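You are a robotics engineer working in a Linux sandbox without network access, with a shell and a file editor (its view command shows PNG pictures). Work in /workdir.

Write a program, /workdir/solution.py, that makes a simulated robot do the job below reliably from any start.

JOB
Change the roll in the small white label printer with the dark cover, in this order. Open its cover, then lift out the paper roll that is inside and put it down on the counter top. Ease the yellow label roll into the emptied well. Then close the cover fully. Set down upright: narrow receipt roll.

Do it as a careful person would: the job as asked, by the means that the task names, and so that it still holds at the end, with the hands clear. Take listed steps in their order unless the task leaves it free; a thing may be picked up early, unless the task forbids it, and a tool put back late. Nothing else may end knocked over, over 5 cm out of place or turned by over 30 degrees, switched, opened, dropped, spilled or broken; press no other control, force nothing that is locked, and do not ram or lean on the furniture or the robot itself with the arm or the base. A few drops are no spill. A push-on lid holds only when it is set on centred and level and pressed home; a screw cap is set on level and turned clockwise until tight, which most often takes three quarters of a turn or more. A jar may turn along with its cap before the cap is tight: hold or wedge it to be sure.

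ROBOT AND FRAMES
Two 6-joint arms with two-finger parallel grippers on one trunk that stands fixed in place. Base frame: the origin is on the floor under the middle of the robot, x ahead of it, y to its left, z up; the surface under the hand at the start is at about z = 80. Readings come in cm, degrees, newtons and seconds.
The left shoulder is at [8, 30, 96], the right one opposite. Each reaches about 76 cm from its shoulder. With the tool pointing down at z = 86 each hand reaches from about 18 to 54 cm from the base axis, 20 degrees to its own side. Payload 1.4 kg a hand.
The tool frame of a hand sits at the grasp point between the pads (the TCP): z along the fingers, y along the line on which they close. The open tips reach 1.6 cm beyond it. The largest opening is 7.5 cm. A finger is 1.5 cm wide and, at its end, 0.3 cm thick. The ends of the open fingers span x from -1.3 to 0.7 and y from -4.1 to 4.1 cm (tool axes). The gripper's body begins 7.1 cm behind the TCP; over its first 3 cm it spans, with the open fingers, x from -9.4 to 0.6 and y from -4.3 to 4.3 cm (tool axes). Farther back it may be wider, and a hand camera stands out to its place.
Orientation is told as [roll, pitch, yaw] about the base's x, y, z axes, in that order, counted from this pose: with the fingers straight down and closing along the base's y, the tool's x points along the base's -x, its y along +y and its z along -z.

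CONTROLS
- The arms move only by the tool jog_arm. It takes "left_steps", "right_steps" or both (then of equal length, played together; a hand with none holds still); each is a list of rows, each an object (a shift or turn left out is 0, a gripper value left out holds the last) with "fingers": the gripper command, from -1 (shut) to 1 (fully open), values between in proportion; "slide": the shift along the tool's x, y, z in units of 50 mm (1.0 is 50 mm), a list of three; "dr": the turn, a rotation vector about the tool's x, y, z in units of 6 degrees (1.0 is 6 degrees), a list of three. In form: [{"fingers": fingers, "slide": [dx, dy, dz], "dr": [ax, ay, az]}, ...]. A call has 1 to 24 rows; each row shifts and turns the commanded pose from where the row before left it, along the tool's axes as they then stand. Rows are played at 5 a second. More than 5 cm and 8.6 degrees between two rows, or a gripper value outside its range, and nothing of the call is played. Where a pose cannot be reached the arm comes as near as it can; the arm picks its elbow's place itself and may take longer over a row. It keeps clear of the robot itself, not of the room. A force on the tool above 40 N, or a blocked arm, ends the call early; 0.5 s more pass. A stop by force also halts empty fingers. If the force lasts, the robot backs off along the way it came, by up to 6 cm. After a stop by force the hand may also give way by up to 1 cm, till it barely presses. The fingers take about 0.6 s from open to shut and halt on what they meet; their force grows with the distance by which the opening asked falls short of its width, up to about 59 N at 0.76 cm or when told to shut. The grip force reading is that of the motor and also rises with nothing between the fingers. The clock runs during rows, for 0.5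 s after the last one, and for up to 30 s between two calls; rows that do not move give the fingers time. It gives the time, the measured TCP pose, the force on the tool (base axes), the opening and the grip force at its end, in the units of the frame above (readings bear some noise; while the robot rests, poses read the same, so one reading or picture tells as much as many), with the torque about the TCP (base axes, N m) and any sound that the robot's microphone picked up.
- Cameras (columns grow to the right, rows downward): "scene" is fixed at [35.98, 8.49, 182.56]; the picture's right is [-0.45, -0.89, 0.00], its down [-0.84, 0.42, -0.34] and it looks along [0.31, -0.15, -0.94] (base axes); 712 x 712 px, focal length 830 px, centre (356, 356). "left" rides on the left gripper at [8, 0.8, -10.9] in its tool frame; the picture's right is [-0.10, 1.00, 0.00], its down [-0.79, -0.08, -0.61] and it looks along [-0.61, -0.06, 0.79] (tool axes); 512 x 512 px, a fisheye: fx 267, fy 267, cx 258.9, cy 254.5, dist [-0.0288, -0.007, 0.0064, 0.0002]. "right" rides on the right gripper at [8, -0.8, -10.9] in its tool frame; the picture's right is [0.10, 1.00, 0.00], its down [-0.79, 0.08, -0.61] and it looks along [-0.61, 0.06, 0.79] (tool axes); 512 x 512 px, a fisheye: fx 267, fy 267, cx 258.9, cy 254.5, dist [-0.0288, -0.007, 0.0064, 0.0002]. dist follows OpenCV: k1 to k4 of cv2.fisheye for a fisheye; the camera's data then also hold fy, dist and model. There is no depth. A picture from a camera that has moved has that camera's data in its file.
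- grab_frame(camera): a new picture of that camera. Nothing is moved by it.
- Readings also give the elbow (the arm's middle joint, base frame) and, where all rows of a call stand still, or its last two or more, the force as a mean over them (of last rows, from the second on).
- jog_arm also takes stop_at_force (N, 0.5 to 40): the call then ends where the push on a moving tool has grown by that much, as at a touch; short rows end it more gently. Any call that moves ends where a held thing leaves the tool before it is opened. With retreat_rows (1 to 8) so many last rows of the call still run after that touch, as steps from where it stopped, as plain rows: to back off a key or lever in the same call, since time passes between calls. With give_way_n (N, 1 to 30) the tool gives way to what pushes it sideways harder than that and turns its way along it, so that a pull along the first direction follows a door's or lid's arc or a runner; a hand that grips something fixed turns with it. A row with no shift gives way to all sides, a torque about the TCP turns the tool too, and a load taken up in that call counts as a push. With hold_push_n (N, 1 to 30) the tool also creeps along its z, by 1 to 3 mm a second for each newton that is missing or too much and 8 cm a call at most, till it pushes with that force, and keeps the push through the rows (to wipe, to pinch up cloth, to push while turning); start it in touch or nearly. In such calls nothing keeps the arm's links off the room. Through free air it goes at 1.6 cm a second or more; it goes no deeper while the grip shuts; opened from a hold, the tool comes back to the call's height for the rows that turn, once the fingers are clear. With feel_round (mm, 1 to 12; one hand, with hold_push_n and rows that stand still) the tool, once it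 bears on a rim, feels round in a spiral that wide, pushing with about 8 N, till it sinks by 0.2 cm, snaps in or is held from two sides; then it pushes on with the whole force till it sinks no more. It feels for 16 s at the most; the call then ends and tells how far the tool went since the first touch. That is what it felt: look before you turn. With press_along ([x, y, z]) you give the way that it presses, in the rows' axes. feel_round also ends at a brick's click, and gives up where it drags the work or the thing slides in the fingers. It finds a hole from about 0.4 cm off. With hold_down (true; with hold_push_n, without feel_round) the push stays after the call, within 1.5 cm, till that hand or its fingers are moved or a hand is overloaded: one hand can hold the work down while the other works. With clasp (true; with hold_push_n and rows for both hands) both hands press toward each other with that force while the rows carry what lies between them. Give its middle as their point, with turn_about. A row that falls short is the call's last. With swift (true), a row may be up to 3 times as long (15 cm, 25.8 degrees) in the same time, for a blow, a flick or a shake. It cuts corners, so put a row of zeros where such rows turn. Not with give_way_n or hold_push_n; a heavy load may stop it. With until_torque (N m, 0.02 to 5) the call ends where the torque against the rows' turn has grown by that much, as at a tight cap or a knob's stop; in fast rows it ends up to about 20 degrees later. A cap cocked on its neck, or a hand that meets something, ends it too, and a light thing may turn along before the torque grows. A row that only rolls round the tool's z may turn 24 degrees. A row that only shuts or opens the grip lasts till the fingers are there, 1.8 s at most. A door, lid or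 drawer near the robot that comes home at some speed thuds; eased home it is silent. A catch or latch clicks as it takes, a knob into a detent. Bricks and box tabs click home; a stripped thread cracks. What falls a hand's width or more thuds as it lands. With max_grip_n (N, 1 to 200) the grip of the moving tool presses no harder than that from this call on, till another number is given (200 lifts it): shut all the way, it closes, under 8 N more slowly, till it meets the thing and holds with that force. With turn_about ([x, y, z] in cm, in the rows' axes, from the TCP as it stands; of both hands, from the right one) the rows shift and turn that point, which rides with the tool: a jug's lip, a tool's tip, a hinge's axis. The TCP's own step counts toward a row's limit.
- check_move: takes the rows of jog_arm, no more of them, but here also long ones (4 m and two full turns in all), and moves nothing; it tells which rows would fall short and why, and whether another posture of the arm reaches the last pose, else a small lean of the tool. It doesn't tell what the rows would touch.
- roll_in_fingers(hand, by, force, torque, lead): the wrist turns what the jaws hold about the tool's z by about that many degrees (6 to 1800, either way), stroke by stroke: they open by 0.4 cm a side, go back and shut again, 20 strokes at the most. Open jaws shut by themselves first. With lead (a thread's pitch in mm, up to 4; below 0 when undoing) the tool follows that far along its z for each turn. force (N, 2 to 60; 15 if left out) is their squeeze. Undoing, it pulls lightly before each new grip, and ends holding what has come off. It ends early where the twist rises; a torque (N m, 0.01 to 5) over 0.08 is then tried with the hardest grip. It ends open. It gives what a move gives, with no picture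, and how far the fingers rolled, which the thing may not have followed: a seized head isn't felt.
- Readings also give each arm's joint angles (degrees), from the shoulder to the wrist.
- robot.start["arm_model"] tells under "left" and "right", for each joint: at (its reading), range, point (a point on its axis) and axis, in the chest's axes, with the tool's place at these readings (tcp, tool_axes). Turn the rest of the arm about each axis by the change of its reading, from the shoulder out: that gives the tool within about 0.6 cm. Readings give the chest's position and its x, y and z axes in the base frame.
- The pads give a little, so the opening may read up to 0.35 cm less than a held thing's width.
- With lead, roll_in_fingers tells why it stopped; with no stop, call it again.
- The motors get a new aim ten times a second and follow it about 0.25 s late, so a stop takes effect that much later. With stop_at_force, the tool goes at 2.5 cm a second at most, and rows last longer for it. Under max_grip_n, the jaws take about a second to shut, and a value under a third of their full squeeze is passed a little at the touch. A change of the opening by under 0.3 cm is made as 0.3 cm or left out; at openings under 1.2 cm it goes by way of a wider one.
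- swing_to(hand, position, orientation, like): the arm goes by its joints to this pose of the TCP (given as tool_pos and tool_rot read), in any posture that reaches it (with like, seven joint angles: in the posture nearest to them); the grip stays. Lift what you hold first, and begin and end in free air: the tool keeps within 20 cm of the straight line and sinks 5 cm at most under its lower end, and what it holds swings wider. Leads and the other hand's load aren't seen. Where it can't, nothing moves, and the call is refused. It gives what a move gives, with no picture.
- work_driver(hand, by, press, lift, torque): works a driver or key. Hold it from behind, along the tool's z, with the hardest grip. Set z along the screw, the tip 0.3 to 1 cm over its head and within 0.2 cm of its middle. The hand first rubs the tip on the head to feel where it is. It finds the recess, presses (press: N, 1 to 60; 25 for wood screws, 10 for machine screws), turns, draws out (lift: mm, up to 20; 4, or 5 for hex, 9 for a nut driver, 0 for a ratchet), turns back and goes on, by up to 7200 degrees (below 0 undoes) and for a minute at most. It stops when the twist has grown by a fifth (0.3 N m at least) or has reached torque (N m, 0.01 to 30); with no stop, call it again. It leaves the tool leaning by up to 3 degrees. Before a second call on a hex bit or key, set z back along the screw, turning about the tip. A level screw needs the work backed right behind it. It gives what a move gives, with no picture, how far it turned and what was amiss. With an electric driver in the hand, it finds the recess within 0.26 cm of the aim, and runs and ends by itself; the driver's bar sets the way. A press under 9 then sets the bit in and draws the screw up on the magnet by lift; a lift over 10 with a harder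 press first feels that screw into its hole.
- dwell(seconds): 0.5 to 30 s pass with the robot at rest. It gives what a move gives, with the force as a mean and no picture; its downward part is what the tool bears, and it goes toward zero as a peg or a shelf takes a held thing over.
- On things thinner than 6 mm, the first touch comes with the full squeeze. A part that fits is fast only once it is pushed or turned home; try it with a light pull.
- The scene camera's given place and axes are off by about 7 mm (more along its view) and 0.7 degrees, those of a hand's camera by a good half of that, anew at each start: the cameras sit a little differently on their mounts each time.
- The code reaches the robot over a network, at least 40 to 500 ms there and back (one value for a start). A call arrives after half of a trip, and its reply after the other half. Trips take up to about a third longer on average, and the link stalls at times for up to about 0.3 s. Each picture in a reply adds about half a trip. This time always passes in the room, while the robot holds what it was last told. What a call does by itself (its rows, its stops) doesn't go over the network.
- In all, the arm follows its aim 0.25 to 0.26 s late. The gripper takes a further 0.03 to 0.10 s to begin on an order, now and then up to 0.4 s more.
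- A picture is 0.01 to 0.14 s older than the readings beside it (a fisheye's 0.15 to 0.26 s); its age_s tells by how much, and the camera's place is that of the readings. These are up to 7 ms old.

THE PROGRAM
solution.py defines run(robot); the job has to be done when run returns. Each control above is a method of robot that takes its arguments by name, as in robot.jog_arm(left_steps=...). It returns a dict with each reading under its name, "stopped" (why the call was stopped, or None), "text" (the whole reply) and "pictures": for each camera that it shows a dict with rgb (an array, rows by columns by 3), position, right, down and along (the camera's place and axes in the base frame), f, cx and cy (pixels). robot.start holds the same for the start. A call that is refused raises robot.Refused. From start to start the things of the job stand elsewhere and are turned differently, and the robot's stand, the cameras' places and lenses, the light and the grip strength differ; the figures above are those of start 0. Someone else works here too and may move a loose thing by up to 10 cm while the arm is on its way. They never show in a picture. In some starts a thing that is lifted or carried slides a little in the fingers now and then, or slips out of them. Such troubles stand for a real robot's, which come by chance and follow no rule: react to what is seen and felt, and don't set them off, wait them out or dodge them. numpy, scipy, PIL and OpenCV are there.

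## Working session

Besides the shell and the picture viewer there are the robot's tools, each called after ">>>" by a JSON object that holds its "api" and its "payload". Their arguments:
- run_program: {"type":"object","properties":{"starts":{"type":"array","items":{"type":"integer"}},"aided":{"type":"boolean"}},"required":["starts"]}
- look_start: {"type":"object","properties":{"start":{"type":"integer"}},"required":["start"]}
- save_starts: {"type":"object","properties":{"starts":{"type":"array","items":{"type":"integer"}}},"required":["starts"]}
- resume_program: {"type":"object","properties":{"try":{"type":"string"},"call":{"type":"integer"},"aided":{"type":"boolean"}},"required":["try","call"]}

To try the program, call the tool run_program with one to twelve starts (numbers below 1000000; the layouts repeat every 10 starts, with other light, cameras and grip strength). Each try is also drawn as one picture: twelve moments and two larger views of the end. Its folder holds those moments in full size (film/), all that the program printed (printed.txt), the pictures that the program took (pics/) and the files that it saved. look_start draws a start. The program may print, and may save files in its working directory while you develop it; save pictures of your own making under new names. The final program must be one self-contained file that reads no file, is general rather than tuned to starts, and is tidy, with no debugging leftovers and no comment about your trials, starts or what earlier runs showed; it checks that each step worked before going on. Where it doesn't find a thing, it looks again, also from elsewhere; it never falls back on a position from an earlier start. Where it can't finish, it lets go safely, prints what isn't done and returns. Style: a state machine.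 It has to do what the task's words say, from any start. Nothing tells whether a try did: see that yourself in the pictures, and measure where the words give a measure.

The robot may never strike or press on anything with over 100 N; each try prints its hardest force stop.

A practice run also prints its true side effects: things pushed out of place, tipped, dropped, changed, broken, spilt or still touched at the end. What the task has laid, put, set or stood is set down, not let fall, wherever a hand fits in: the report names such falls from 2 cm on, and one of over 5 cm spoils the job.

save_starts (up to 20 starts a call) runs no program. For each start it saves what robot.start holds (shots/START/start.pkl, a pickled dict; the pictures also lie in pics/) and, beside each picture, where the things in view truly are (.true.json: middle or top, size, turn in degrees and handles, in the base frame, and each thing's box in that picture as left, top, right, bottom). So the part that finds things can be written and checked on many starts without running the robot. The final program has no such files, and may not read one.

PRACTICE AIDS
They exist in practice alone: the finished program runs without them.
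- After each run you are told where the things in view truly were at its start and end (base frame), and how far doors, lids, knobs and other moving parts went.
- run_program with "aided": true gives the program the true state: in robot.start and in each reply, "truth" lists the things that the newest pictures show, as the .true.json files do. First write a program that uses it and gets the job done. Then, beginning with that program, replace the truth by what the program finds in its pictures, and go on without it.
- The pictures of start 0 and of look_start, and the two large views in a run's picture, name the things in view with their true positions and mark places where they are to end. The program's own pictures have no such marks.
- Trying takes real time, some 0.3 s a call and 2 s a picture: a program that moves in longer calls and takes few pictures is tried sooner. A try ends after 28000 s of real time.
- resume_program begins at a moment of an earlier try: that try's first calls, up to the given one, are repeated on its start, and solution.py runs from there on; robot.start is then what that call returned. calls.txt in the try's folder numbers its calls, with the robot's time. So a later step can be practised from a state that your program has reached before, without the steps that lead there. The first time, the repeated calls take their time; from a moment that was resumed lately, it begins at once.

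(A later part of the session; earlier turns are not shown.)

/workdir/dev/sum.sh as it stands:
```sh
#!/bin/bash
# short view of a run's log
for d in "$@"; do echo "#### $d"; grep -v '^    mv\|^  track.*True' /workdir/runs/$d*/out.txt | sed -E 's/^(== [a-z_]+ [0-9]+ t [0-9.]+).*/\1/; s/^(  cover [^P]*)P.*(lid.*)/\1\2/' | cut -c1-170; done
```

>>> {"api": "run_program", "payload": {"starts": [20,21,22,24], "aided": true}}

```text
start 20: the program ran to its end; ended at 180 s after 117 calls; force stops 0; side effects: none; picture: runs/022_start20/film.png
truly, at the start (base frame, cm): label printer lid middle [65.6, -15.6, 92.2], turned to -0.0 degrees (shut 0.0, open 79.0); narrow receipt roll middle [67.0, -15.6, 88.2], turned 90.0 degrees; sales counter top top [59.5, 25.0, 80.0], turned -90.0 degrees; yellow label roll middle [38.4, -23.1, 82.2], turned -30.0 degrees; label printer well top [67.0, -15.6, 86.0], turned -90.0 degrees; bundle of void invoices middle [38.5, 37.0, 80.3], turned -90.0 degrees; label printer print key middle [60.8, -26.4, 91.7], slid to -0.0 (shut 0.0, open 0.4); label printer middle [67.0, -20.0, 85.5], turned -90.0 degrees; fresh ribbon cassette middle [35.5, -59.0, 81.4], turned -90.0 degrees; label printer power switch middle [72.5, -27.9, 91.5], turned to -7.0 degrees (shut -7.0, open 7.0); banknote counter start key middle [64.3, 52.6, 95.7], slid to -0.0 (shut 0.0, open 0.4); wad of banknotes middle [37.5, 63.0, 80.5], turned -90.0 degrees; uv note checker power switch middle [74.7, 28.0, 94.5], turned to -7.0 degrees (shut -7.0, open 7.0); uv note checker middle [71.8, 35.0, 87.0], turned -90.0 degrees; receipt printer lid middle [71.1, 11.9, 90.2], turned to -0.0 degrees (shut 0.0, open 79.0); dot matrix invoice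 printer lid middle [70.8, -52.8, 95.0], turned to -0.0 degrees (shut 0.0, open 79.0)
truly, at the end (base frame, cm): label printer lid middle [65.6, -15.6, 92.2], turned to -0.0 degrees (shut 0.0, open 79.0); narrow receipt roll middle [47.4, -5.4, 82.2], turned 122.0 degrees; sales counter top top [59.5, 25.0, 80.0], turned -90.0 degrees; yellow label roll middle [67.2, -15.6, 88.2], turned -37.0 degrees; label printer well top [67.0, -15.6, 86.0], turned -90.0 degrees; bundle of void invoices middle [38.5, 37.0, 80.3], turned -90.0 degrees; receipt printer print key middle [67.3, 2.1, 89.7], slid to -0.0 (shut 0.0, open 0.4); label printer print key middle [60.8, -26.4, 91.8], slid to -0.0 (shut 0.0, open 0.4); label printer middle [67.0, -20.0, 85.5], turned -90.0 degrees; receipt printer lid middle [71.1, 11.9, 90.2], turned to -0.0 degrees (shut 0.0, open 79.0); receipt printer power switch middle [77.0, 0.6, 89.5], turned to -7.0 degrees (shut -7.0, open 7.0); receipt printer middle [72.5, 8.0, 84.5], turned -90.0 degrees; banknote counter start key middle [64.3, 52.6, 95.7], slid to -0.0 (shut 0.0, open 0.4); wad of banknotes middle [37.5, 63.0, 80.5], turned -90.0 degrees; label printer power switch middle [72.5, -27.9, 91.5], turned to -7.0 degrees (shut -7.0, open 7.0); uv note checker power switch middle [74.7, 28.0, 94.5], turned to -7.0 degrees (shut -7.0, open 7.0)
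truly, parts that move: label printer lid turns from 0 (shut) to 79 (open) degrees: -0 at the start, -0 to 83.8 on the way, -0 at the end; label printer print key slides from 0 (shut) to 4 (open) mm: -0 at the start, -0 to -0 on the way, -0 at the end; label printer power switch turns from -7 (shut) to 7 (open) degrees: -7 at the start, -7 to -7 on the way, -7 at the end; banknote counter start key slides from 0 (shut) to 4 (open) mm: -0 at the start, -0 to -0 on the way, -0 at the end; uv note checker power switch turns from -7 (shut) to 7 (open) degrees: -7 at the start, -7 to -7 on the way, -7 at the end; receipt printer lid turns from 0 (shut) to 79 (open) degrees: -0 at the start, -0 to -0 on the way, -0 at the end; dot matrix invoice printer lid turns from 0 (shut) to 79 (open) degrees: -0 at the start, -0 to -0 on the way, -0 at the end; receipt printer print key slides from 0 (shut) to 4 (open) mm: -0 at the start, -0 to -0 on the way, -0 at the end
The roll is changed and the cover is shut.

start 21: the program ran to its end; ended at 236 s after 154 calls; force stops 0; side effects: none; picture: runs/022_start21/film.png
truly, at the start (base frame, cm): label printer lid middle [60.6, -20.6, 92.2], turned to -0.0 degrees (shut 0.0, open 79.0); narrow receipt roll middle [62.0, -20.6, 88.2], turned 90.0 degrees; sales counter top top [54.5, 20.0, 80.0], turned -90.0 degrees; yellow label roll middle [44.7, -31.5, 82.2], turned 144.0 degrees; label printer well top [62.0, -20.6, 86.0], turned -90.0 degrees; bundle of void invoices middle [33.5, 32.0, 80.3], turned -90.0 degrees; label printer print key middle [55.8, -31.4, 91.7], slid to -0.0 (shut 0.0, open 0.4); label printer middle [62.0, -25.0, 85.5], turned -90.0 degrees; banknote counter start key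 middle [59.3, 47.6, 95.7], slid to -0.0 (shut 0.0, open 0.4); label printer power switch middle [67.5, -32.9, 91.5], turned to -7.0 degrees (shut -7.0, open 7.0); wad of banknotes middle [32.5, 58.0, 80.5], turned -90.0 degrees; uv note checker middle [66.8, 30.0, 87.0], turned -90.0 degrees; uv note checker power switch middle [69.7, 23.0, 94.5], turned to -7.0 degrees (shut -7.0, open 7.0); receipt printer lid middle [66.1, 6.9, 90.2], turned to -0.0 degrees (shut 0.0, open 79.0); receipt printer print key middle [62.3, -2.9, 89.7], slid to -0.0 (shut 0.0, open 0.4); fresh ribbon cassette middle [30.5, -64.0, 81.4], turned -90.0 degrees
truly, at the end (base frame, cm): label printer lid middle [60.9, -20.3, 92.2], turned to -0.0 degrees (shut 0.0, open 79.0); narrow receipt roll middle [40.2, -7.5, 82.2], turned 122.0 degrees; sales counter top top [54.5, 20.0, 80.0], turned -90.0 degrees; yellow label roll middle [60.8, -22.8, 88.2], turned 148.0 degrees; label printer well top [62.3, -20.4, 86.0], turned -91.0 degrees; bundle of void invoices middle [33.5, 32.0, 80.3], turned -90.0 degrees; receipt printer print key middle [62.3, -2.9, 89.7], slid to -0.0 (shut 0.0, open 0.4); banknote counter start key middle [59.3, 47.6, 95.7], slid to -0.0 (shut 0.0, open 0.4); label printer print key middle [55.9, -31.1, 91.8], slid to -0.0 (shut 0.0, open 0.4); wad of banknotes middle [32.5, 58.0, 80.5], turned -90.0 degrees; uv note checker middle [66.8, 30.0, 87.0], turned -90.0 degrees; label printer middle [62.3, -24.8, 85.5], turned -91.0 degrees; uv note checker power switch middle [69.7, 23.0, 94.5], turned to -7.0 degrees (shut -7.0, open 7.0); receipt printer lid middle [66.1, 6.9, 90.2], turned to -0.0 degrees (shut 0.0, open 79.0); receipt printer middle [67.5, 3.0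, 84.5], turned -90.0 degrees; receipt printer power switch middle [72.0, -4.4, 89.5], turned to -7.0 degrees (shut -7.0, open 7.0)
truly, parts that move: label printer lid turns from 0 (shut) to 79 (open) degrees: -0 at the start, -0 to 88 on the way, -0 at the end; label printer print key slides from 0 (shut) to 4 (open) mm: -0 at the start, -0 to -0 on the way, -0 at the end; banknote counter start key slides from 0 (shut) to 4 (open) mm: -0 at the start, -0 to -0 on the way, -0 at the end; label printer power switch turns from -7 (shut) to 7 (open) degrees: -7 at the start, -7 to -7 on the way, -7 at the end; uv note checker power switch turns from -7 (shut) to 7 (open) degrees: -7 at the start, -7 to -7 on the way, -7 at the end; receipt printer lid turns from 0 (shut) to 79 (open) degrees: -0 at the start, -0 to -0 on the way, -0 at the end; receipt printer print key slides from 0 (shut) to 4 (open) mm: -0 at the start, -0 to -0 on the way, -0 at the end; receipt printer power switch turns from -7 (shut) to 7 (open) degrees: -7 at the start, -7 to -7 on the way, -7 at the end
swing_cover: the printer is not where it was
take_roll: the move was cut short (stopped in row 7 (right hand): the held thing left the tool; the commanded pose is now the measured one)
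recover: the old roll is not in the fingers
The roll is changed and the cover is shut.

start 22: the program ran to its end; ended at 209 s after 129 calls; force stops 0; side effects: none; picture: runs/022_start22/film.png
truly, at the start (base frame, cm): label printer lid middle [70.6, -10.6, 92.2], turned to -0.0 degrees (shut 0.0, open 79.0); narrow receipt roll middle [72.0, -10.6, 88.2], turned 90.0 degrees; sales counter top top [64.5, 30.0, 80.0], turned -90.0 degrees; yellow label roll middle [42.8, -16.3, 82.2], turned -121.0 degrees; bundle of void invoices middle [43.5, 42.0, 80.3], turned -90.0 degrees; fresh ribbon cassette middle [40.5, -54.0, 81.4], turned -90.0 degrees; label printer print key middle [65.8, -21.4, 91.7], slid to -0.0 (shut 0.0, open 0.4); label printer middle [72.0, -15.0, 85.5], turned -90.0 degrees; sales counter third upper drawer middle [47.9, -3.5, 61.9], slid to 0.0 (shut 0.0, open 28.5); label printer power switch middle [77.5, -22.9, 91.5], turned to -7.0 degrees (shut -7.0, open 7.0); receipt printer lid middle [76.1, 16.9, 90.2], turned to -0.0 degrees (shut 0.0, open 79.0); wad of banknotes middle [42.5, 68.0, 80.5], turned -90.0 degrees; receipt printer print key middle [72.3, 7.1, 89.7], slid to -0.0 (shut 0.0, open 0.4); uv note checker power switch middle [79.7, 33.0, 94.5], turned to -7.0 degrees (shut -7.0, open 7.0); dot matrix invoice printer lid middle [75.8, -47.8, 95.0], turned to -0.0 degrees (shut 0.0, open 79.0); banknote counter start key middle [69.3, 57.6, 95.7], slid to -0.0 (shut 0.0, open 0.4)
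truly, at the end (base frame, cm): label printer lid middle [70.6, -10.6, 92.2], turned to -0.0 degrees (shut 0.0, open 79.0); narrow receipt roll middle [55.6, -0.3, 82.2], turned 132.0 degrees; sales counter top top [64.5, 30.0, 80.0], turned -90.0 degrees; yellow label roll middle [72.6, -10.5, 88.2], turned -145.0 degrees; bundle of void invoices middle [43.5, 42.0, 80.3], turned -90.0 degrees; receipt printer print key middle [72.3, 7.1, 89.7], slid to -0.0 (shut 0.0, open 0.4); label printer print key middle [65.8, -21.4, 91.8], slid to -0.0 (shut 0.0, open 0.4); label printer middle [72.0, -15.0, 85.5], turned -90.0 degrees; receipt printer lid middle [76.1, 16.9, 90.2], turned to -0.0 degrees (shut 0.0, open 79.0); receipt printer power switch middle [82.0, 5.6, 89.5], turned to -7.0 degrees (shut -7.0, open 7.0); receipt printer middle [77.5, 13.0, 84.5], turned -90.0 degrees; label printer power switch middle [77.5, -22.9, 91.5], turned to -7.0 degrees (shut -7.0, open 7.0); sales counter third upper drawer middle [47.9, -3.5, 61.9], slid to 0.0 (shut 0.0, open 28.5); wad of banknotes middle [42.5, 68.0, 80.5], turned -90.0 degrees; uv note checker power switch middle [79.7, 33.0, 94.5], turned to -7.0 degrees (shut -7.0, open 7.0); banknote counter start key middle [69.3, 57.6, 95.7], slid to -0.0 (shut 0.0, open 0.4)
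truly, parts that move: label printer lid turns from 0 (shut) to 79 (open) degrees: -0 at the start, -0 to 84 on the way, -0 at the end; label printer print key slides from 0 (shut) to 4 (open) mm: -0 at the start, -0 to -0 on the way, -0 at the end; sales counter third upper drawer slides from 0 (shut) to 285 (open) mm: 0 at the start, 0 to 0 on the way, 0 at the end; label printer power switch turns from -7 (shut) to 7 (open) degrees: -7 at the start, -7 to -7 on the way, -7 at the end; receipt printer lid turns from 0 (shut) to 79 (open) degrees: -0 at the start, -0 to -0 on the way, -0 at the end; receipt printer print key slides from 0 (shut) to 4 (open) mm: -0 at the start, -0 to -0 on the way, -0 at the end; uv note checker power switch turns from -7 (shut) to 7 (open) degrees: -7 at the start, -7 to -7 on the way, -7 at the end; dot matrix invoice printer lid turns from 0 (shut) to 79 (open) degrees: -0 at the start, -0 to -0 on the way, -0 at the end
The roll is changed and the cover is shut.

start 24: the program ran to its end; ended at 185 s after 119 calls; force stops 0; side effects: none; picture: runs/022_start24/film.png
truly, at the start (base frame, cm): label printer lid middle [60.6, -15.6, 92.2], turned to -0.0 degrees (shut 0.0, open 79.0); narrow receipt roll middle [62.0, -15.6, 88.2], turned 90.0 degrees; sales counter top top [54.5, 25.0, 80.0], turned -90.0 degrees; yellow label roll middle [43.0, -9.8, 82.2], turned -70.0 degrees; label printer well top [62.0, -15.6, 86.0], turned -90.0 degrees; bundle of void invoices middle [33.5, 37.0, 80.3], turned -90.0 degrees; label printer print key middle [55.8, -26.4, 91.7], slid to -0.0 (shut 0.0, open 0.4); label printer middle [62.0, -20.0, 85.5], turned -90.0 degrees; label printer power switch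 middle [67.5, -27.9, 91.5], turned to -7.0 degrees (shut -7.0, open 7.0); uv note checker power switch middle [69.7, 28.0, 94.5], turned to -7.0 degrees (shut -7.0, open 7.0); uv note checker middle [66.8, 35.0, 87.0], turned -90.0 degrees; banknote counter start key middle [59.3, 52.6, 95.7], slid to -0.0 (shut 0.0, open 0.4); fresh ribbon cassette middle [30.5, -59.0, 81.4], turned -90.0 degrees; receipt printer lid middle [66.1, 11.9, 90.2], turned to -0.0 degrees (shut 0.0, open 79.0); wad of banknotes middle [32.5, 63.0, 80.5], turned -90.0 degrees; dot matrix invoice printer lid middle [65.8, -52.8, 95.0], turned to -0.0 degrees (shut 0.0, open 79.0)
truly, at the end (base frame, cm): label printer lid middle [60.6, -15.6, 92.2], turned to -0.0 degrees (shut 0.0, open 79.0); narrow receipt roll middle [42.3, 11.3, 82.2], turned 137.0 degrees; sales counter top top [54.5, 25.0, 80.0], turned -90.0 degrees; yellow label roll middle [62.2, -15.5, 88.2], turned -98.0 degrees; label printer well top [62.0, -15.6, 86.0], turned -90.0 degrees; bundle of void invoices middle [33.5, 37.0, 80.3], turned -90.0 degrees; receipt printer print key middle [62.3, 2.1, 89.7], slid to -0.0 (shut 0.0, open 0.4); receipt printer lid middle [66.1, 11.9, 90.2], turned to -0.0 degrees (shut 0.0, open 79.0); receipt printer middle [67.5, 8.0, 84.5], turned -90.0 degrees; uv note checker power switch middle [69.7, 28.0, 94.5], turned to -7.0 degrees (shut -7.0, open 7.0); uv note checker middle [66.8, 35.0, 87.0], turned -90.0 degrees; banknote counter start key middle [59.3, 52.6, 95.7], slid to -0.0 (shut 0.0, open 0.4); receipt printer power switch middle [72.0, 0.6, 89.5], turned to -7.0 degrees (shut -7.0, open 7.0); wad of banknotes middle [32.5, 63.0, 80.5], turned -90.0 degrees;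 label printer middle [62.0, -20.0, 85.5], turned -90.0 degrees; label printer print key middle [55.8, -26.4, 91.8], slid to -0.0 (shut 0.0, open 0.4)
truly, parts that move: label printer lid turns from 0 (shut) to 79 (open) degrees: -0 at the start, -0 to 83.5 on the way, -0 at the end; label printer print key slides from 0 (shut) to 4 (open) mm: -0 at the start, -0 to -0 on the way, -0 at the end; label printer power switch turns from -7 (shut) to 7 (open) degrees: -7 at the start, -7 to -7 on the way, -7 at the end; uv note checker power switch turns from -7 (shut) to 7 (open) degrees: -7 at the start, -7 to -7 on the way, -7 at the end; banknote counter start key slides from 0 (shut) to 4 (open) mm: -0 at the start, -0 to -0 on the way, -0 at the end; receipt printer lid turns from 0 (shut) to 79 (open) degrees: -0 at the start, -0 to -0 on the way, -0 at the end; dot matrix invoice printer lid turns from 0 (shut) to 79 (open) degrees: -0 at the start, -0 to -0 on the way, -0 at the end; receipt printer print key slides from 0 (shut) to 4 (open) mm: -0 at the start, -0 to -0 on the way, -0 at the end
The roll is changed and the cover is shut.
```

```bash
cd /workdir && dev/sum.sh 022_start20 022_start21 022_start22 022_start24 | grep -v "choose\|seat"
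```

```text
#### 022_start20
== survey 0 t 0
  cover 0.3 0.55/31 lid -0.0
== pry_cover 5 t 7.2
  cover 11.5 0.71/39 lid 11.6
== swing_cover 16 t 21.2
  cover 83.8 0.57/40 lid 83.8
== take_roll 30 t 44.4
  spot 32 old roll hand True 1.00/11 [0.1 0.0 -2.7] up true [0.0 -0.0 -2.8] tilt 0
CORNER [2.3 0.0]
  spot 40 old roll hand True 1.00/38 [1.5 0.1 -2.8] up true [1.4 0.1 -2.8] tilt 0
  spot 43 old roll hand True 0.86/38 [1.5 0.1 -2.7] up true [1.4 0.1 -2.8] tilt 0
  centred true [0.1 -0.2 -2.8] tilt 0
  spot 51 old roll hand True 1.00/11 [0.1 -0.3 -2.7] up true [0.1 -0.2 -2.8] tilt 0
== stand_roll 56 t 85.7
  spot 58 yellow roll scene False 0.13/8 true [-28.6 -7.6 -8.8] tilt 0
  spot 68 old roll hand True 0.75/45 [-19.4 10.2 -8.8] up true [-19.6 10.2 -8.8] tilt 0
== take_roll 68 t 100.5
  spot 70 yellow roll hand True 0.73/44 [-28.4 -7.6 -9.0] up true [-28.6 -7.6 -8.8] tilt 0
  spot 74 yellow roll hand True 0.82/49 [-28.5 -7.4 -8.8] up true [-28.6 -7.6 -8.8] tilt 0
  spot 76 yellow roll hand True 0.92/55 [-28.3 -7.4 -9.1] up true [-28.6 -7.6 -8.8] tilt 0
== load_roll 79 t 116.9
  track 80 False 0.97/34 [-1.9 -0.8 -0.8 1.6 0.9 -1.8]
  spot 94 yellow roll hand True 0.90/37 [0.3 -0.0 -2.8] up true [0.2 -0.0 -2.8] tilt 0
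  cover 83.8 0.70/49 lid 83.8
== draw_cover 96 t 139.9
  cover 2.8 0.59/33 lid 2.4
== latch_cover 102 t 157.7
   ! 111 ['heard: click']
  cover 0.3 0.55/31 lid -0.0
== check 114 t 175.2
  spot 116 old roll hand True 0.88/53 [-19.5 10.2 -8.8] up true [-19.6 10.2 -8.8] tilt 0
PRINT The roll is changed and the cover is shut.
END P[67.0,-20.0,85.5]/0.0 W[47.4,-5.4,82.2]/0 Y[67.2,-15.6,88.2]/0 lid -0.0 cpu 6 calls 117
#### 022_start21
== survey 0 t 0
  cover 0.3 0.48/27 lid -0.0
== pry_cover 5 t 7.2
  cover 11.4 0.87/48 lid 11.3
== swing_cover 16 t 19.9
  track 30 False 0.56/94 [2.0 -1.4 -2.3 4.1 5.5 -0.6]
PRINT swing_cover: the printer is not where it was
== recover 30 t 42.8
== survey 31 t 44.3
  cover 82.6 0.63/44 lid 82.9
== swing_cover 36 t 49.5
  track 38 False 0.52/57 [0.3 -0.9 -1.5 3.4 7.1 -3.9]
  cover 86.5 0.73/51 lid 86.5
== take_roll 43 t 64.4
  spot 45 old roll hand True 0.97/32 [0.2 0.0 -2.7] up true [0.0 -0.0 -2.8] tilt 0
CORNER [0.0 -2.3]
  spot 53 old roll hand True 0.97/33 [-0.1 -1.5 -2.7] up true [-0.3 -1.5 -2.8] tilt 0
  spot 56 old roll hand True 1.00/32 [-0.1 -1.5 -2.7] up true [-0.3 -1.5 -2.8] tilt 0
  centred true [-0.6 -1.2 -2.8] tilt 0
  spot 63 old roll hand True 1.00/26 [-0.5 -1.1 -2.7] up true [-0.6 -1.2 -2.8] tilt 0
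  centred true [-0.8 -0.9 -2.8] tilt 0
  spot 69 old roll hand True 1.00/32 [-0.7 -0.9 -2.7] up true [-0.8 -0.9 -2.8] tilt 0
   ! 74 ['stopped in row 7 (right hand): the held thing left the tool; the commanded pose is now the measured one']
PRINT take_roll: the move was cut short (stopped in row 7 (right hand): the held thing left the tool; the commanded pose is now the measured one)
== recover 74 t 114.2
PRINT recover: the old roll is not in the fingers
== recover 74 t 114.2
== survey 76 t 117.3
  cover 86.6 0.81/56 lid 86.5
== take_roll 81 t 123.1
  spot 83 old roll hand True 0.94/32 [-1.3 -0.6 -2.7] up true [-1.4 -0.7 -2.8] tilt 0
  spot 86 old roll hand True 1.00/32 [-1.3 -0.6 -2.7] up true [-1.4 -0.7 -2.8] tilt 0
  centred true [-1.1 -0.7 -2.8] tilt 0
  spot 92 old roll hand True 1.00/32 [-1.0 -0.6 -2.7] up true [-1.1 -0.7 -2.8] tilt 0
== stand_roll 98 t 149.8
  spot 100 yellow roll scene True 0.83/50 [-17.7 -11.2 -8.7] up true [-17.5 -11.5 -8.8] tilt 0
  spot 110 old roll hand True 0.82/49 [-22.3 12.4 -8.8] up true [-22.4 12.5 -8.8] tilt 0
== take_roll 110 t 164.9
  spot 112 yellow roll hand True 0.85/51 [-17.2 -11.5 -8.9] up true [-17.5 -11.5 -8.8] tilt 0
  spot 116 yellow roll hand True 0.82/49 [-17.3 -11.1 -8.7] up true [-17.5 -11.5 -8.8] tilt 0
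  spot 118 yellow roll hand True 0.95/57 [-17.2 -11.1 -8.7] up true [-17.5 -11.5 -8.8] tilt 0
== load_roll 121 t 181.3
  spot 134 yellow roll hand True 0.83/35 [0.6 -0.1 -2.8] up true [0.3 -0.1 -2.8] tilt 0
  cover 86.8 0.75/52 lid 86.5
== draw_cover 136 t 202.3
  cover 2.7 0.52/29 lid 2.3
== latch_cover 142 t 219.2
   ! 148 ['heard: click']
  cover 0.3 0.50/28 lid -0.0
== check 151 t 231.0
  spot 153 old roll hand True 0.88/53 [-22.3 12.5 -8.9] up true [-22.4 12.5 -8.8] tilt 0
PRINT The roll is changed and the cover is shut.
END P[62.3,-24.8,85.5]/-1.0 W[40.2,-7.5,82.2]/0 Y[60.8,-22.8,88.2]/0 lid -0.0 cpu 10 calls 154
#### 022_start22
== survey 0 t 0
  cover 0.3 0.52/29 lid -0.0
== pry_cover 5 t 7.9
  cover 11.6 0.58/32 lid 11.5
== swing_cover 16 t 22.4
  cover 84.0 0.59/41 lid 84.0
== take_roll 31 t 47.0
  spot 33 old roll hand True 1.00/36 [0.1 0.0 -2.7] up true [0.0 -0.0 -2.8] tilt 0
CORNER [2.3 2.3]
  spot 43 old roll hand True 1.00/36 [2.3 1.3 -2.7] up true [2.2 1.2 -2.8] tilt 0
  spot 46 old roll hand True 1.00/36 [2.3 1.3 -2.7] up true [2.2 1.2 -2.8] tilt 0
  centred true [2.1 1.5 -2.8] tilt 0
  spot 54 old roll hand True 1.00/11 [2.2 1.5 -2.7] up true [2.1 1.5 -2.8] tilt 0
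  centred true [0.4 1.0 -2.8] tilt 0
  spot 62 old roll hand True 1.00/32 [0.5 0.9 -2.7] up true [0.4 1.0 -2.8] tilt 0
== stand_roll 67 t 106.7
  spot 69 yellow roll scene False 0.38/16 true [-29.2 -5.8 -8.8] tilt 0
  spot 79 old roll hand True 0.68/41 [-16.3 10.3 -8.8] up true [-16.4 10.2 -8.8] tilt 0
== take_roll 79 t 121.6
  spot 81 yellow roll hand True 0.82/49 [-29.0 -5.8 -9.0] up true [-29.2 -5.8 -8.8] tilt 0
  spot 85 yellow roll hand True 0.85/51 [-28.9 -5.8 -9.0] up true [-29.2 -5.8 -8.8] tilt 0
  spot 87 yellow roll hand True 0.93/43 [-28.9 -5.7 -9.0] up true [-29.2 -5.8 -8.8] tilt 0
== load_roll 90 t 138.5
  spot 106 yellow roll hand True 0.90/37 [0.8 0.1 -2.8] up true [0.6 0.1 -2.8] tilt 0
  cover 83.8 0.64/45 lid 84.0
== draw_cover 108 t 165.3
  cover 2.7 0.55/30 lid 2.4
== latch_cover 115 t 186.8
   ! 123 ['heard: click']
  cover 0.3 0.46/26 lid -0.0
== check 126 t 203.8
  spot 128 old roll hand True 0.80/48 [-16.4 10.3 -8.8] up true [-16.4 10.2 -8.8] tilt 0
PRINT The roll is changed and the cover is shut.
END P[72.0,-15.0,85.5]/0.0 W[55.6,-0.3,82.2]/0 Y[72.6,-10.5,88.2]/0 lid -0.0 cpu 8 calls 129
#### 022_start24
== survey 0 t 0
  cover 0.3 0.57/32 lid -0.0
== pry_cover 5 t 6.9
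  cover 11.7 0.65/36 lid 11.3
== swing_cover 16 t 20.6
  cover 83.2 0.57/40 lid 83.5
== take_roll 30 t 43.8
  spot 32 old roll hand True 0.97/35 [0.1 0.0 -2.7] up true [0.0 -0.0 -2.8] tilt 0
CORNER [-2.3 -2.3]
  spot 40 old roll hand True 0.89/32 [-2.1 -1.8 -2.7] up true [-2.2 -1.8 -2.8] tilt 0
  spot 43 old roll hand True 1.00/32 [-2.1 -1.8 -2.7] up true [-2.2 -1.8 -2.8] tilt 0
  centred true [-0.5 -1.1 -2.8] tilt 0
  spot 49 old roll hand True 1.00/32 [-0.5 -1.0 -2.7] up true [-0.5 -1.1 -2.8] tilt 0
  centred true [-0.7 -0.8 -2.8] tilt 0
  spot 55 old roll hand True 1.00/32 [-0.6 -0.9 -2.7] up true [-0.7 -0.8 -2.8] tilt 0
== stand_roll 62 t 94.3
  spot 64 yellow roll scene False 0.58/11 true [-19.0 5.8 -8.8] tilt 0
  track 67 False 0.00/0 [-0.8 -0.2 1.3 -0.4 -4.0 1.0]
  track 74 False 0.00/0 [-0.8 -0.2 1.3 -0.4 -4.0 1.0]
  spot 74 old roll hand True 0.98/59 [-19.5 26.1 -8.4] up true [-19.7 26.9 -8.8] tilt 0
== take_roll 74 t 110.8
  spot 76 yellow roll hand True 0.72/43 [-19.0 5.8 -8.9] up true [-19.0 5.8 -8.8] tilt 0
  spot 80 yellow roll hand True 0.78/47 [-18.9 5.8 -8.8] up true [-19.0 5.8 -8.8] tilt 0
  spot 82 yellow roll hand True 0.85/51 [-18.8 5.8 -8.8] up true [-19.0 5.8 -8.8] tilt 0
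== load_roll 85 t 126.9
  spot 99 yellow roll hand True 0.79/34 [0.4 0.1 -2.8] up true [0.2 0.1 -2.8] tilt 0
  cover 83.5 0.59/41 lid 83.5
== draw_cover 101 t 151.0
  cover 2.7 0.53/30 lid 2.3
== latch_cover 107 t 167.8
   ! 113 ['heard: click']
  cover 0.3 0.57/32 lid -0.0
== check 116 t 179.2
  track 118 False 0.00/0 [-0.7 -0.3 1.3 -1.2 -4.4 1.0]
  spot 118 old roll hand True 0.95/57 [-19.4 25.4 -8.1] up true [-19.7 26.9 -8.8] tilt 0
PRINT The roll is changed and the cover is shut.
END P[62.0,-20.0,85.5]/0.0 W[42.3,11.3,82.2]/0 Y[62.2,-15.5,88.2]/0 lid -0.0 cpu 6 calls 119
```

```bash
cd /workdir && sed -n '/== swing_cover 16/,/== stand_roll/p' runs/022_start21/out.txt | cut -c1-200
```

```text
== swing_cover 16 t 19.9 P[62.0,-25.0,85.5]/0.0 W[62.0,-20.6,88.2]/0 Y[44.7,-31.5,82.2]/0 lid 11.3
    mv 17 tcp [-7.9 0.0 2.7] tilt 82 miss [0.1 -0.0 0.1] dev [-0.2 0.0 -0.4] lag [0.0 0.0 0.0] w 0.0 F [-1  1 -3] 
    mv 18 tcp [-7.7 0.0 4.3] tilt 80 miss [0.1 -0.0 0.1] dev [-0.2 0.0 -0.6] lag [0.0 0.0 0.0] w 0.0 F [ 0 -1 -3] 
    mv 19 tcp [-7.1 -0.1 6.1] tilt 79 miss [0.2 0.1 0.6] dev [-0.6 -0.0 -3.9] lag [0.0 0.0 0.0] w 0.0 F [-1  1 -7] 
    mv 20 tcp [-6.5 -0.0 7.3] tilt 80 miss [0.1 0.0 0.3] dev [-0.5 0.1 -4.3] lag [0.0 0.0 0.0] w 0.0 F [-2  0 -5] 
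    mv 21 tcp [-5.6 -0.1 8.6] tilt 80 miss [0.1 0.1 0.1] dev [-0.4 0.1 -4.3] lag [0.0 0.0 0.0] w 0.0 F [ 0  0 -6] 
    mv 22 tcp [-4.5 -0.2 9.7] tilt 80 miss [0.1 0.2 0.2] dev [-0.6 0.1 -3.6] lag [0.0 0.0 0.0] w 0.0 F [-5  0 -3] 
    mv 23 tcp [-3.3 -0.2 10.7] tilt 80 miss [0.0 0.2 0.1] dev [-0.5 0.1 -3.2] lag [0.0 0.0 0.0] w 0.0 F [-7  1 -2] 
    mv 24 tcp [-2.0 -0.2 11.7] tilt 80 miss [0.0 0.2 0.0] dev [-0.6 0.2 -2.8] lag [0.0 0.0 0.0] w 0.0 F [-5 -1 -3] 
    mv 25 tcp [-0.5 -0.2 12.4] tilt 80 miss [0.1 0.2 0.0] dev [-0.6 0.3 -2.3] lag [0.0 0.0 0.0] w 0.0 F [-6  0 -3] 
    mv 26 tcp [1.1 -0.2 12.9] tilt 80 miss [0.0 0.2 0.1] dev [-0.6 0.3 -1.9] lag [0.0 0.0 0.0] w 0.0 F [-8  0 -2] 
    mv 27 tcp [2.7 -0.2 13.2] tilt 80 miss [0.0 0.2 0.1] dev [-0.5 0.3 -1.2] lag [0.0 0.0 0.0] w 0.0 F [-6  0 -1] 
    mv 28 tcp [4.4 -0.2 13.2] tilt 80 miss [0.0 0.2 0.1] dev [-0.5 0.3 -0.5] lag [0.0 0.0 0.0] w 0.0 F [-7 -1  1] 
    mv 29 tcp [-10.2 -7.0 10.8] tilt 48 miss [0.2 0.0 0.2] dev [-0.1 -0.0 0.1] lag [0.0 0.0 0.0] w 7.5 F [-3  0 -3] 
  track 30 False 0.56/94 [2.0 -1.4 -2.3 4.1 5.5 -0.6]
PRINT swing_cover: the printer is not where it was
== recover 30 t 42.8 P[62.0,-25.0,85.5]/0.0 W[62.0,-20.6,88.2]/0 Y[44.7,-31.5,82.2]/0 lid 82.9
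    mv 31 tcp [-10.3 -7.0 12.5] tilt 47 miss [0.2 0.0 0.2] dev [-0.2 -0.0 0.1] lag [0.0 0.0 0.0] w 7.5 F [-3  0 -3] 
== survey 31 t 44.3 P[62.0,-25.0,85.5]/0.0 W[62.0,-20.6,88.2]/0 Y[44.7,-31.5,82.2]/0 lid 82.9
    mv 33 tcp [-15.9 -2.1 14.6] tilt 46 miss [-0.1 0.1 -0.6] dev [0.4 -0.1 0.2] lag [0.0 0.0 0.0] w 7.5 F [4 0 2] 
  track 34 True 0.99/167 [0.5 -1.6 -1.6 2.2 4.6 -3.6]
    mv 35 tcp [-10.2 -7.0 10.9] tilt 48 miss [0.2 -0.0 0.1] dev [-0.2 0.1 0.2] lag [0.0 0.0 0.0] w 7.5 F [-5  2 -2] 
  track 36 True 1.00/164 [0.3 -0.9 -1.5 3.4 7.1 -3.9]
  cover 82.6 0.63/44 P[62.0,-25.0,85.5]/0.0 W[62.0,-20.6,88.2]/0 Y[44.7,-31.5,82.2]/0 lid 82.9
== swing_cover 36 t 49.5 P[62.0,-25.0,85.5]/0.0 W[62.0,-20.6,88.2]/0 Y[44.7,-31.5,82.2]/0 lid 82.9
    mv 37 tcp [-0.6 -0.0 13.1] tilt 80 miss [0.2 0.0 0.2] dev [-0.3 0.0 0.4] lag [0.0 0.0 0.0] w 0.0 F [-5  1  0] 
  track 38 False 0.52/57 [0.3 -0.9 -1.5 3.4 7.1 -3.9]
    mv 39 tcp [-0.6 -0.0 13.1] tilt 80 miss [0.2 0.0 0.1] dev [-0.3 0.0 0.4] lag [0.0 0.0 0.0] w 0.0 F [-4  0  0] 
    mv 40 tcp [3.3 0.0 13.1] tilt 80 miss [0.3 -0.0 0.1] dev [-0.5 0.1 0.5] lag [0.0 0.0 0.0] w 0.0 F [-6  0  1] 
    mv 41 tcp [4.1 -0.0 13.1] tilt 79 miss [0.3 0.0 0.2] dev [-0.7 0.4 -0.2] lag [0.0 0.0 0.0] w 0.0 F [-12   0   0] 
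    mv 42 tcp [-10.1 -7.0 10.9] tilt 48 miss [0.1 0.0 0.1] dev [-0.1 -0.0 0.2] lag [0.0 0.0 0.0] w 7.5 F [-4  0 -2] 
  track 43 True 1.00/179 [0.2 -1.4 -1.6 3.6 7.2 -2.8]
  cover 86.5 0.73/51 P[62.3,-24.8,85.5]/-1.0 W[62.4,-20.4,88.2]/0 Y[44.7,-31.5,82.2]/0 lid 86.5
== take_roll 43 t 64.4 P[62.3,-24.8,85.5]/-1.0 W[62.4,-20.4,88.2]/0 Y[44.7,-31.5,82.2]/0 lid 86.5
    mv 44 tcp [-4.3 -0.0 8.6] tilt 49 miss [0.3 0.0 0.4] dev [-0.3 -0.1 0.1] lag [0.0 0.0 0.0] w 7.5 F [-6 -1 -3] 
  track 45 True 0.88/152 [0.2 -1.7 -1.8 2.8 5.1 -2.0]
  spot 45 old roll hand True 0.97/32 [0.2 0.0 -2.7] up true [0.0 -0.0 -2.8] tilt 0
CORNER [0.0 -2.3]
    mv 46 tcp [-4.2 -0.1 8.9] tilt 50 miss [0.2 0.1 0.1] dev [-0.1 -0.1 0.4] lag [0.0 0.0 0.0] w 0.0 F [-2 -2  1] 
    mv 47 tcp [-0.8 0.1 5.2] tilt 50 miss [0.2 -0.0 -0.1] dev [-0.6 0.0 0.2] lag [0.0 0.0 0.0] w 0.0 F [-2  0  0] 
  track 48 True 0.86/108 [0.2 -1.4 -1.7 2.8 5.3 -2.1]
    mv 49 tcp [-0.6 -0.1 2.4] tilt 50 miss [-0.0 0.1 -0.1] dev [-0.1 0.1 0.7] lag [0.0 0.0 0.0] w 0.0 F [0 0 2] 
    mv 50 tcp [-0.7 -1.8 0.9] tilt 50 miss [-0.0 -0.5 0.2] dev [0.9 0.7 1.1] lag [0.0 0.0 0.0] w 0.0 F [5 3 1] 
    mv 51 tcp [-0.9 -2.1 3.1] tilt 49 miss [0.2 -0.2 0.5] dev [-0.2 0.3 -1.0] lag [0.0 0.0 0.0] w 0.0 F [-3  0 -2] 
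    mv 52 tcp [-4.1 -0.0 8.7] tilt 49 miss [0.1 0.0 0.3] dev [0.0 -0.1 -0.9] lag [0.0 0.0 0.0] w 7.48 F [ 3  0 -1] 
  track 53 True 0.91/157 [0.2 -1.7 -1.9 2.7 5.1 -2.2]
  spot 53 old roll hand True 0.97/33 [-0.1 -1.5 -2.7] up true [-0.3 -1.5 -2.8] tilt 0
    mv 54 tcp [-4.0 -0.0 8.8] tilt 50 miss [-0.0 0.0 0.2] dev [-0.1 -0.2 -0.4] lag [0.0 0.0 0.0] w 6.37 F [-4 -1 -3] 
    mv 55 tcp [-1.1 -0.8 5.6] tilt 50 miss [0.2 -0.1 -0.1] dev [-0.5 0.1 0.2] lag [0.0 0.0 0.0] w 6.37 F [-5 -1 -2] 
  track 56 True 0.89/111 [0.2 -1.3 -1.7 2.9 5.2 -2.0]
  spot 56 old roll hand True 1.00/32 [-0.1 -1.5 -2.7] up true [-0.3 -1.5 -2.8] tilt 0
    mv 57 tcp [-1.0 -0.4 5.9] tilt 50 miss [0.1 -0.5 -0.4] dev [-0.4 0.1 0.3] lag [0.0 0.0 0.0] w 0.0 F [-4  0 -1] 
    mv 58 tcp [-0.8 -1.3 2.5] tilt 50 miss [-0.0 -0.2 -0.2] dev [-0.0 0.3 0.8] lag [0.0 0.0 0.0] w 0.0 F [0 0 2] 
    mv 59 tcp [-0.9 -1.4 2.3] tilt 50 miss [-0.0 -0.1 -0.0] dev [-0.0 0.3 0.4] lag [-0.0 -0.2 -0.2] w 0.0 F [0 0 1] 
    mv 60 tcp [-1.3 -0.8 0.6] tilt 49 miss [0.4 0.8 0.4] dev [0.7 -0.5 1.9] lag [-0.0 -0.2 -0.2] w 0.0 F [-4 -3  2] 
    mv 61 tcp [-1.2 -0.3 2.7] tilt 49 miss [0.3 0.3 0.9] dev [-0.2 -0.4 -1.3] lag [-0.0 -0.2 -0.2] w 0.0 F [ 1  0 -2] 
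  centred true [-0.6 -1.2 -2.8] tilt 0
    mv 62 tcp [-1.1 -0.1 5.0] tilt 49 miss [0.1 0.1 0.5] dev [-0.0 -0.2 -1.1] lag [0.0 0.0 0.0] w 6.41 F [ 1 -1 -2] 
  track 63 True 0.88/96 [0.2 -1.7 -1.9 2.8 5.2 -2.2]
  spot 63 old roll hand True 1.00/26 [-0.5 -1.1 -2.7] up true [-0.6 -1.2 -2.8] tilt 0
    mv 64 tcp [-1.1 -0.4 5.0] tilt 49 miss [0.1 0.4 0.5] dev [-0.0 -0.2 -1.0] lag [0.0 0.0 0.0] w 0.0 F [4 0 0] 
    mv 65 tcp [-1.2 -1.1 2.3] tilt 50 miss [0.0 -0.0 -0.0] dev [-0.1 0.1 0.6] lag [0.0 0.0 0.0] w 0.0 F [1 1 2] 
    mv 66 tcp [-1.4 -0.6 0.5] tilt 49 miss [0.5 0.6 0.5] dev [0.6 -0.5 1.6] lag [0.0 0.0 0.0] w 0.0 F [-5 -2  1] 
    mv 67 tcp [-1.2 -0.0 2.9] tilt 49 miss [0.3 0.0 0.6] dev [-0.2 -0.2 -1.2] lag [0.0 0.0 0.0] w 0.0 F [ 1  0 -2] 
  centred true [-0.8 -0.9 -2.8] tilt 0
    mv 68 tcp [-1.3 -0.1 5.1] tilt 49 miss [0.3 0.1 0.4] dev [-0.2 -0.1 -1.0] lag [0.0 0.0 0.0] w 6.4 F [-1  0 -3] 
  track 69 True 0.89/108 [0.2 -1.6 -1.8 2.8 5.2 -2.2]
  spot 69 old roll hand True 1.00/32 [-0.7 -0.9 -2.7] up true [-0.8 -0.9 -2.8] tilt 0
    mv 70 tcp [-0.5 -0.8 2.9] tilt 50 miss [0.0 -0.1 -0.1] dev [-0.1 0.1 0.7] lag [0.0 0.0 0.0] w 6.4 F [-1 -1  1] 
    mv 71 tcp [-0.5 -0.8 1.0] tilt 50 miss [0.0 -0.1 -0.2] dev [-0.0 0.1 0.8] lag [0.0 0.0 0.0] w 6.1 F [0 1 1] 
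    mv 72 tcp [-0.5 -0.8 -1.4] tilt 50 miss [0.0 -0.0 -0.2] dev [-0.0 0.2 0.9] lag [0.0 -0.1 -0.1] w 5.33 F [-3  0  3] 
    mv 73 tcp [-0.4 -0.8 -1.5] tilt 51 miss [-0.0 -0.1 -0.1] dev [0.0 0.2 0.8] lag [0.0 -0.1 -0.1] w 4.33 F [1 0 2] 
   ! 74 ['stopped in row 7 (right hand): the held thing left the tool; the commanded pose is now the measured one']
PRINT take_roll: the move was cut short (stopped in row 7 (right hand): the held thing left the tool; the commanded pose is now the measured one)
== recover 74 t 114.2 P[62.3,-24.8,85.5]/-1.0 W[61.0,-21.0,88.2]/0 Y[44.7,-31.5,82.2]/0 lid 86.5
PRINT recover: the old roll is not in the fingers
== recover 74 t 114.2 P[62.3,-24.8,85.5]/-1.0 W[61.0,-21.0,88.2]/0 Y[44.7,-31.5,82.2]/0 lid 86.5
    mv 75 tcp [-0.7 -0.9 3.5] tilt 49 miss [-3.3 0.9 2.1] dev [-0.0 0.1 0.0] lag [0.0 0.0 0.0] w 2.11 F [-1  0 -1] 
    mv 76 tcp [-0.9 -1.0 7.5] tilt 48 miss [0.2 0.1 0.5] dev [-0.0 -0.0 -1.1] lag [0.0 0.0 0.0] w 2.11 F [-1  0 -2] 
== survey 76 t 117.3 P[62.3,-24.8,85.5]/-1.0 W[61.0,-21.0,88.2]/0 Y[44.7,-31.5,82.2]/0 lid 86.5
    mv 78 tcp [-16.1 -2.1 14.1] tilt 45 miss [0.1 0.1 -0.1] dev [0.3 -0.0 0.2] lag [0.0 0.0 0.0] w 7.48 F [4 0 2] 
  track 79 True 1.00/187 [0.5 -1.6 -1.5 2.2 4.8 -3.7]
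    mv 80 tcp [-10.2 -7.0 10.7] tilt 47 miss [0.2 -0.0 0.3] dev [-0.2 0.1 0.0] lag [0.0 0.0 0.0] w 7.48 F [-5  0 -3] 
  track 81 True 1.00/183 [0.3 -0.9 -1.5 3.5 7.0 -3.7]
  cover 86.6 0.81/56 P[62.3,-24.8,85.5]/-1.0 W[61.0,-21.0,88.2]/0 Y[44.7,-31.5,82.2]/0 lid 86.5
== take_roll 81 t 123.1 P[62.3,-24.8,85.5]/-1.0 W[61.0,-21.0,88.2]/0 Y[44.7,-31.5,82.2]/0 lid 86.5
    mv 82 tcp [-3.9 0.1 9.4] tilt 51 miss [-0.1 -0.1 -0.4] dev [-0.2 -0.0 0.4] lag [0.0 0.0 0.0] w 7.48 F [-2 -1  0] 
  track 83 True 0.91/150 [0.6 -1.5 -1.8 2.9 5.0 -3.1]
  spot 83 old roll hand True 0.94/32 [-1.3 -0.6 -2.7] up true [-1.4 -0.7 -2.8] tilt 0
    mv 84 tcp [-4.1 -0.0 9.1] tilt 50 miss [0.1 0.0 -0.1] dev [-0.1 -0.1 0.5] lag [0.0 0.0 0.0] w 6.38 F [ 0 -1 -1] 
    mv 85 tcp [-2.0 -0.5 5.8] tilt 50 miss [-0.0 -0.1 -0.3] dev [-0.1 0.1 0.9] lag [0.0 0.0 0.0] w 6.38 F [2 0 3] 
  track 86 True 0.89/115 [0.5 -1.2 -1.7 2.9 5.1 -3.1]
  spot 86 old roll hand True 1.00/32 [-1.3 -0.6 -2.7] up true [-1.4 -0.7 -2.8] tilt 0
    mv 87 tcp [-2.1 -0.2 5.8] tilt 50 miss [0.0 -0.4 -0.3] dev [-0.1 0.1 0.9] lag [0.0 0.0 0.0] w 0.0 F [-1  0  2] 
    mv 88 tcp [-2.0 -0.6 2.5] tilt 50 miss [-0.0 0.0 -0.3] dev [-0.0 0.1 0.8] lag [0.0 0.0 0.0] w 0.0 F [0 1 2] 
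    mv 89 tcp [-1.6 -0.3 0.4] tilt 48 miss [0.7 0.2 0.6] dev [0.3 -0.2 1.6] lag [0.0 0.0 0.0] w 0.0 F [-5 -2  1] 
    mv 90 tcp [-1.1 -0.2 3.2] tilt 49 miss [0.2 0.2 0.4] dev [-0.1 -0.2 -0.9] lag [0.0 0.0 0.0] w 0.0 F [-1  1 -3] 
  centred true [-1.1 -0.7 -2.8] tilt 0
    mv 91 tcp [-1.1 -0.2 5.0] tilt 49 miss [0.1 0.2 0.5] dev [-0.0 -0.2 -1.0] lag [0.0 0.0 0.0] w 6.43 F [-4 -1 -3] 
  track 92 True 0.88/101 [0.5 -1.4 -1.8 2.8 5.1 -3.4]
  spot 92 old roll hand True 1.00/32 [-1.0 -0.6 -2.7] up true [-1.1 -0.7 -2.8] tilt 0
    mv 93 tcp [-0.8 -0.5 3.1] tilt 51 miss [-0.0 -0.1 -0.3] dev [-0.0 0.1 0.9] lag [0.0 0.0 0.0] w 6.43 F [0 0 2] 
    mv 94 tcp [-1.0 -0.6 2.7] tilt 49 miss [0.2 -0.0 0.1] dev [-0.1 0.1 0.7] lag [-0.0 -0.1 -0.3] w 6.43 F [-5  0  1] 
    mv 95 tcp [-0.9 -0.6 0.9] tilt 50 miss [0.1 0.0 -0.1] dev [-0.1 0.1 1.0] lag [-0.0 -0.1 -0.3] w 6.13 F [0 2 2] 
    mv 96 tcp [-0.8 -0.6 -1.6] tilt 50 miss [-0.0 -0.0 0.0] dev [0.0 0.1 0.9] lag [0.0 -0.0 -0.4] w 5.42 F [0 0 2] 
    mv 97 tcp [-0.7 -0.5 -1.6] tilt 51 miss [-0.1 -0.1 0.0] dev [0.1 0.2 0.9] lag [0.0 -0.0 -0.4] w 4.33 F [0 1 1] 
    mv 98 tcp [-4.2 -0.2 4.6] tilt 49 miss [0.2 0.2 1.0] dev [-0.0 -0.2 -0.8] lag [0.0 -0.0 -0.4] w 4.33 F [8 2 1] true [-4.7 -0.2 3.4] tilt 2
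== stand_roll 98 t 149.8 P[62.3,-24.8,85.5]/-1.0 W[57.7,-20.5,94.4]/2 Y[44.7,-31.5,82.2]/0 lid 86.5
```

```bash
cd /workdir && cat dev/rep.py; ls runs/022_start21 runs/022_start21/pics | head -60
```

```text
import os; os.environ['OMP_NUM_THREADS']=os.environ['OPENBLAS_NUM_THREADS']='1'
import pickle,sys,glob,main
from main import *
cv2.setNumThreads(1)
np.set_printoptions(precision=1,suppress=True,linewidth=220)
def replay(run,scene=False):
    "yields (call no, job, picture, truth, ok) with the job's pose tracked"
    st,calls=pickle.load(open(glob.glob(f'../runs/{run}*/rec.pkl')[0],'rb'))
    R=type('R',(),{'start':st});j=Job(R);j.printer=find_printer(View(st['pictures']['scene']),0)
    j.arm=a=Arm(R,'right');T={t['name']:t for t in st.get('truth',[])};first=True
    for i,(n,k,r) in enumerate(calls):
        for t in r.get('truth',[]):T[t['name']]=t
        if n=='jog_arm':a.reply=r
        elif n=='grab_frame' and k['camera']=='right':
            pic=r['pictures']['right'];j.cover=T['label printer lid']['now'] if T else 0
            a.picture=lambda:pic
            ok=j.track(a.view(),wide=first);first=False
            yield i+1,j,pic,T,ok
        elif n=='grab_frame' and scene: yield i+1,j,r['pictures']['scene'],T,None
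def paint(view,edges,img=None,col=(0,255,0)):
    S=2
    if img is None: img=cv2.resize((255*(view.rgb/255)**.6).astype('u1'),None,fx=S,fy=S,interpolation=cv2.INTER_CUBIC)
    for p in view.project(edges[:,0]): cv2.circle(img,tuple(((p+.5)*S).astype(int)),1,col,-1)
    return img
def rel(T,n):
    P=Frame(np.array(T['label printer']['centre'])+[0,0,5.5],turn(Z*(T['label printer']['yaw']+90)))@Frame((0,4.45,0))
    return P.inverse(T[n]['centre'])
runs/022_start21:
calls.txt
film
film.png
out.txt
pics
printed.txt
rec.pkl
solution.py

runs/022_start21/pics:
000_left.json
000_left.png
000_right.json
000_right.png
000_scene.json
000_scene.png
003_right.json
003_right.png
006_right.json
006_right.png
008_right.json
008_right.png
011_right.json
011_right.png
013_right.json
013_right.png
015_right.json
015_right.png
019_right.json
019_right.png
037_right.json
037_right.png
039_scene.json
039_scene.png
041_right.json
041_right.png
044_right.json
044_right.png
046_right.json
046_right.png
053_right.json
053_right.png
055_right.json
055_right.png
059_right.json
059_right.png
065_right.json
065_right.png
069_right.json
069_right.png
078_right.json
078_right.png
085_right.json
085_right.png
095_scene.json
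095_scene.png
097_right.json
097_right.png
099_right.json
```

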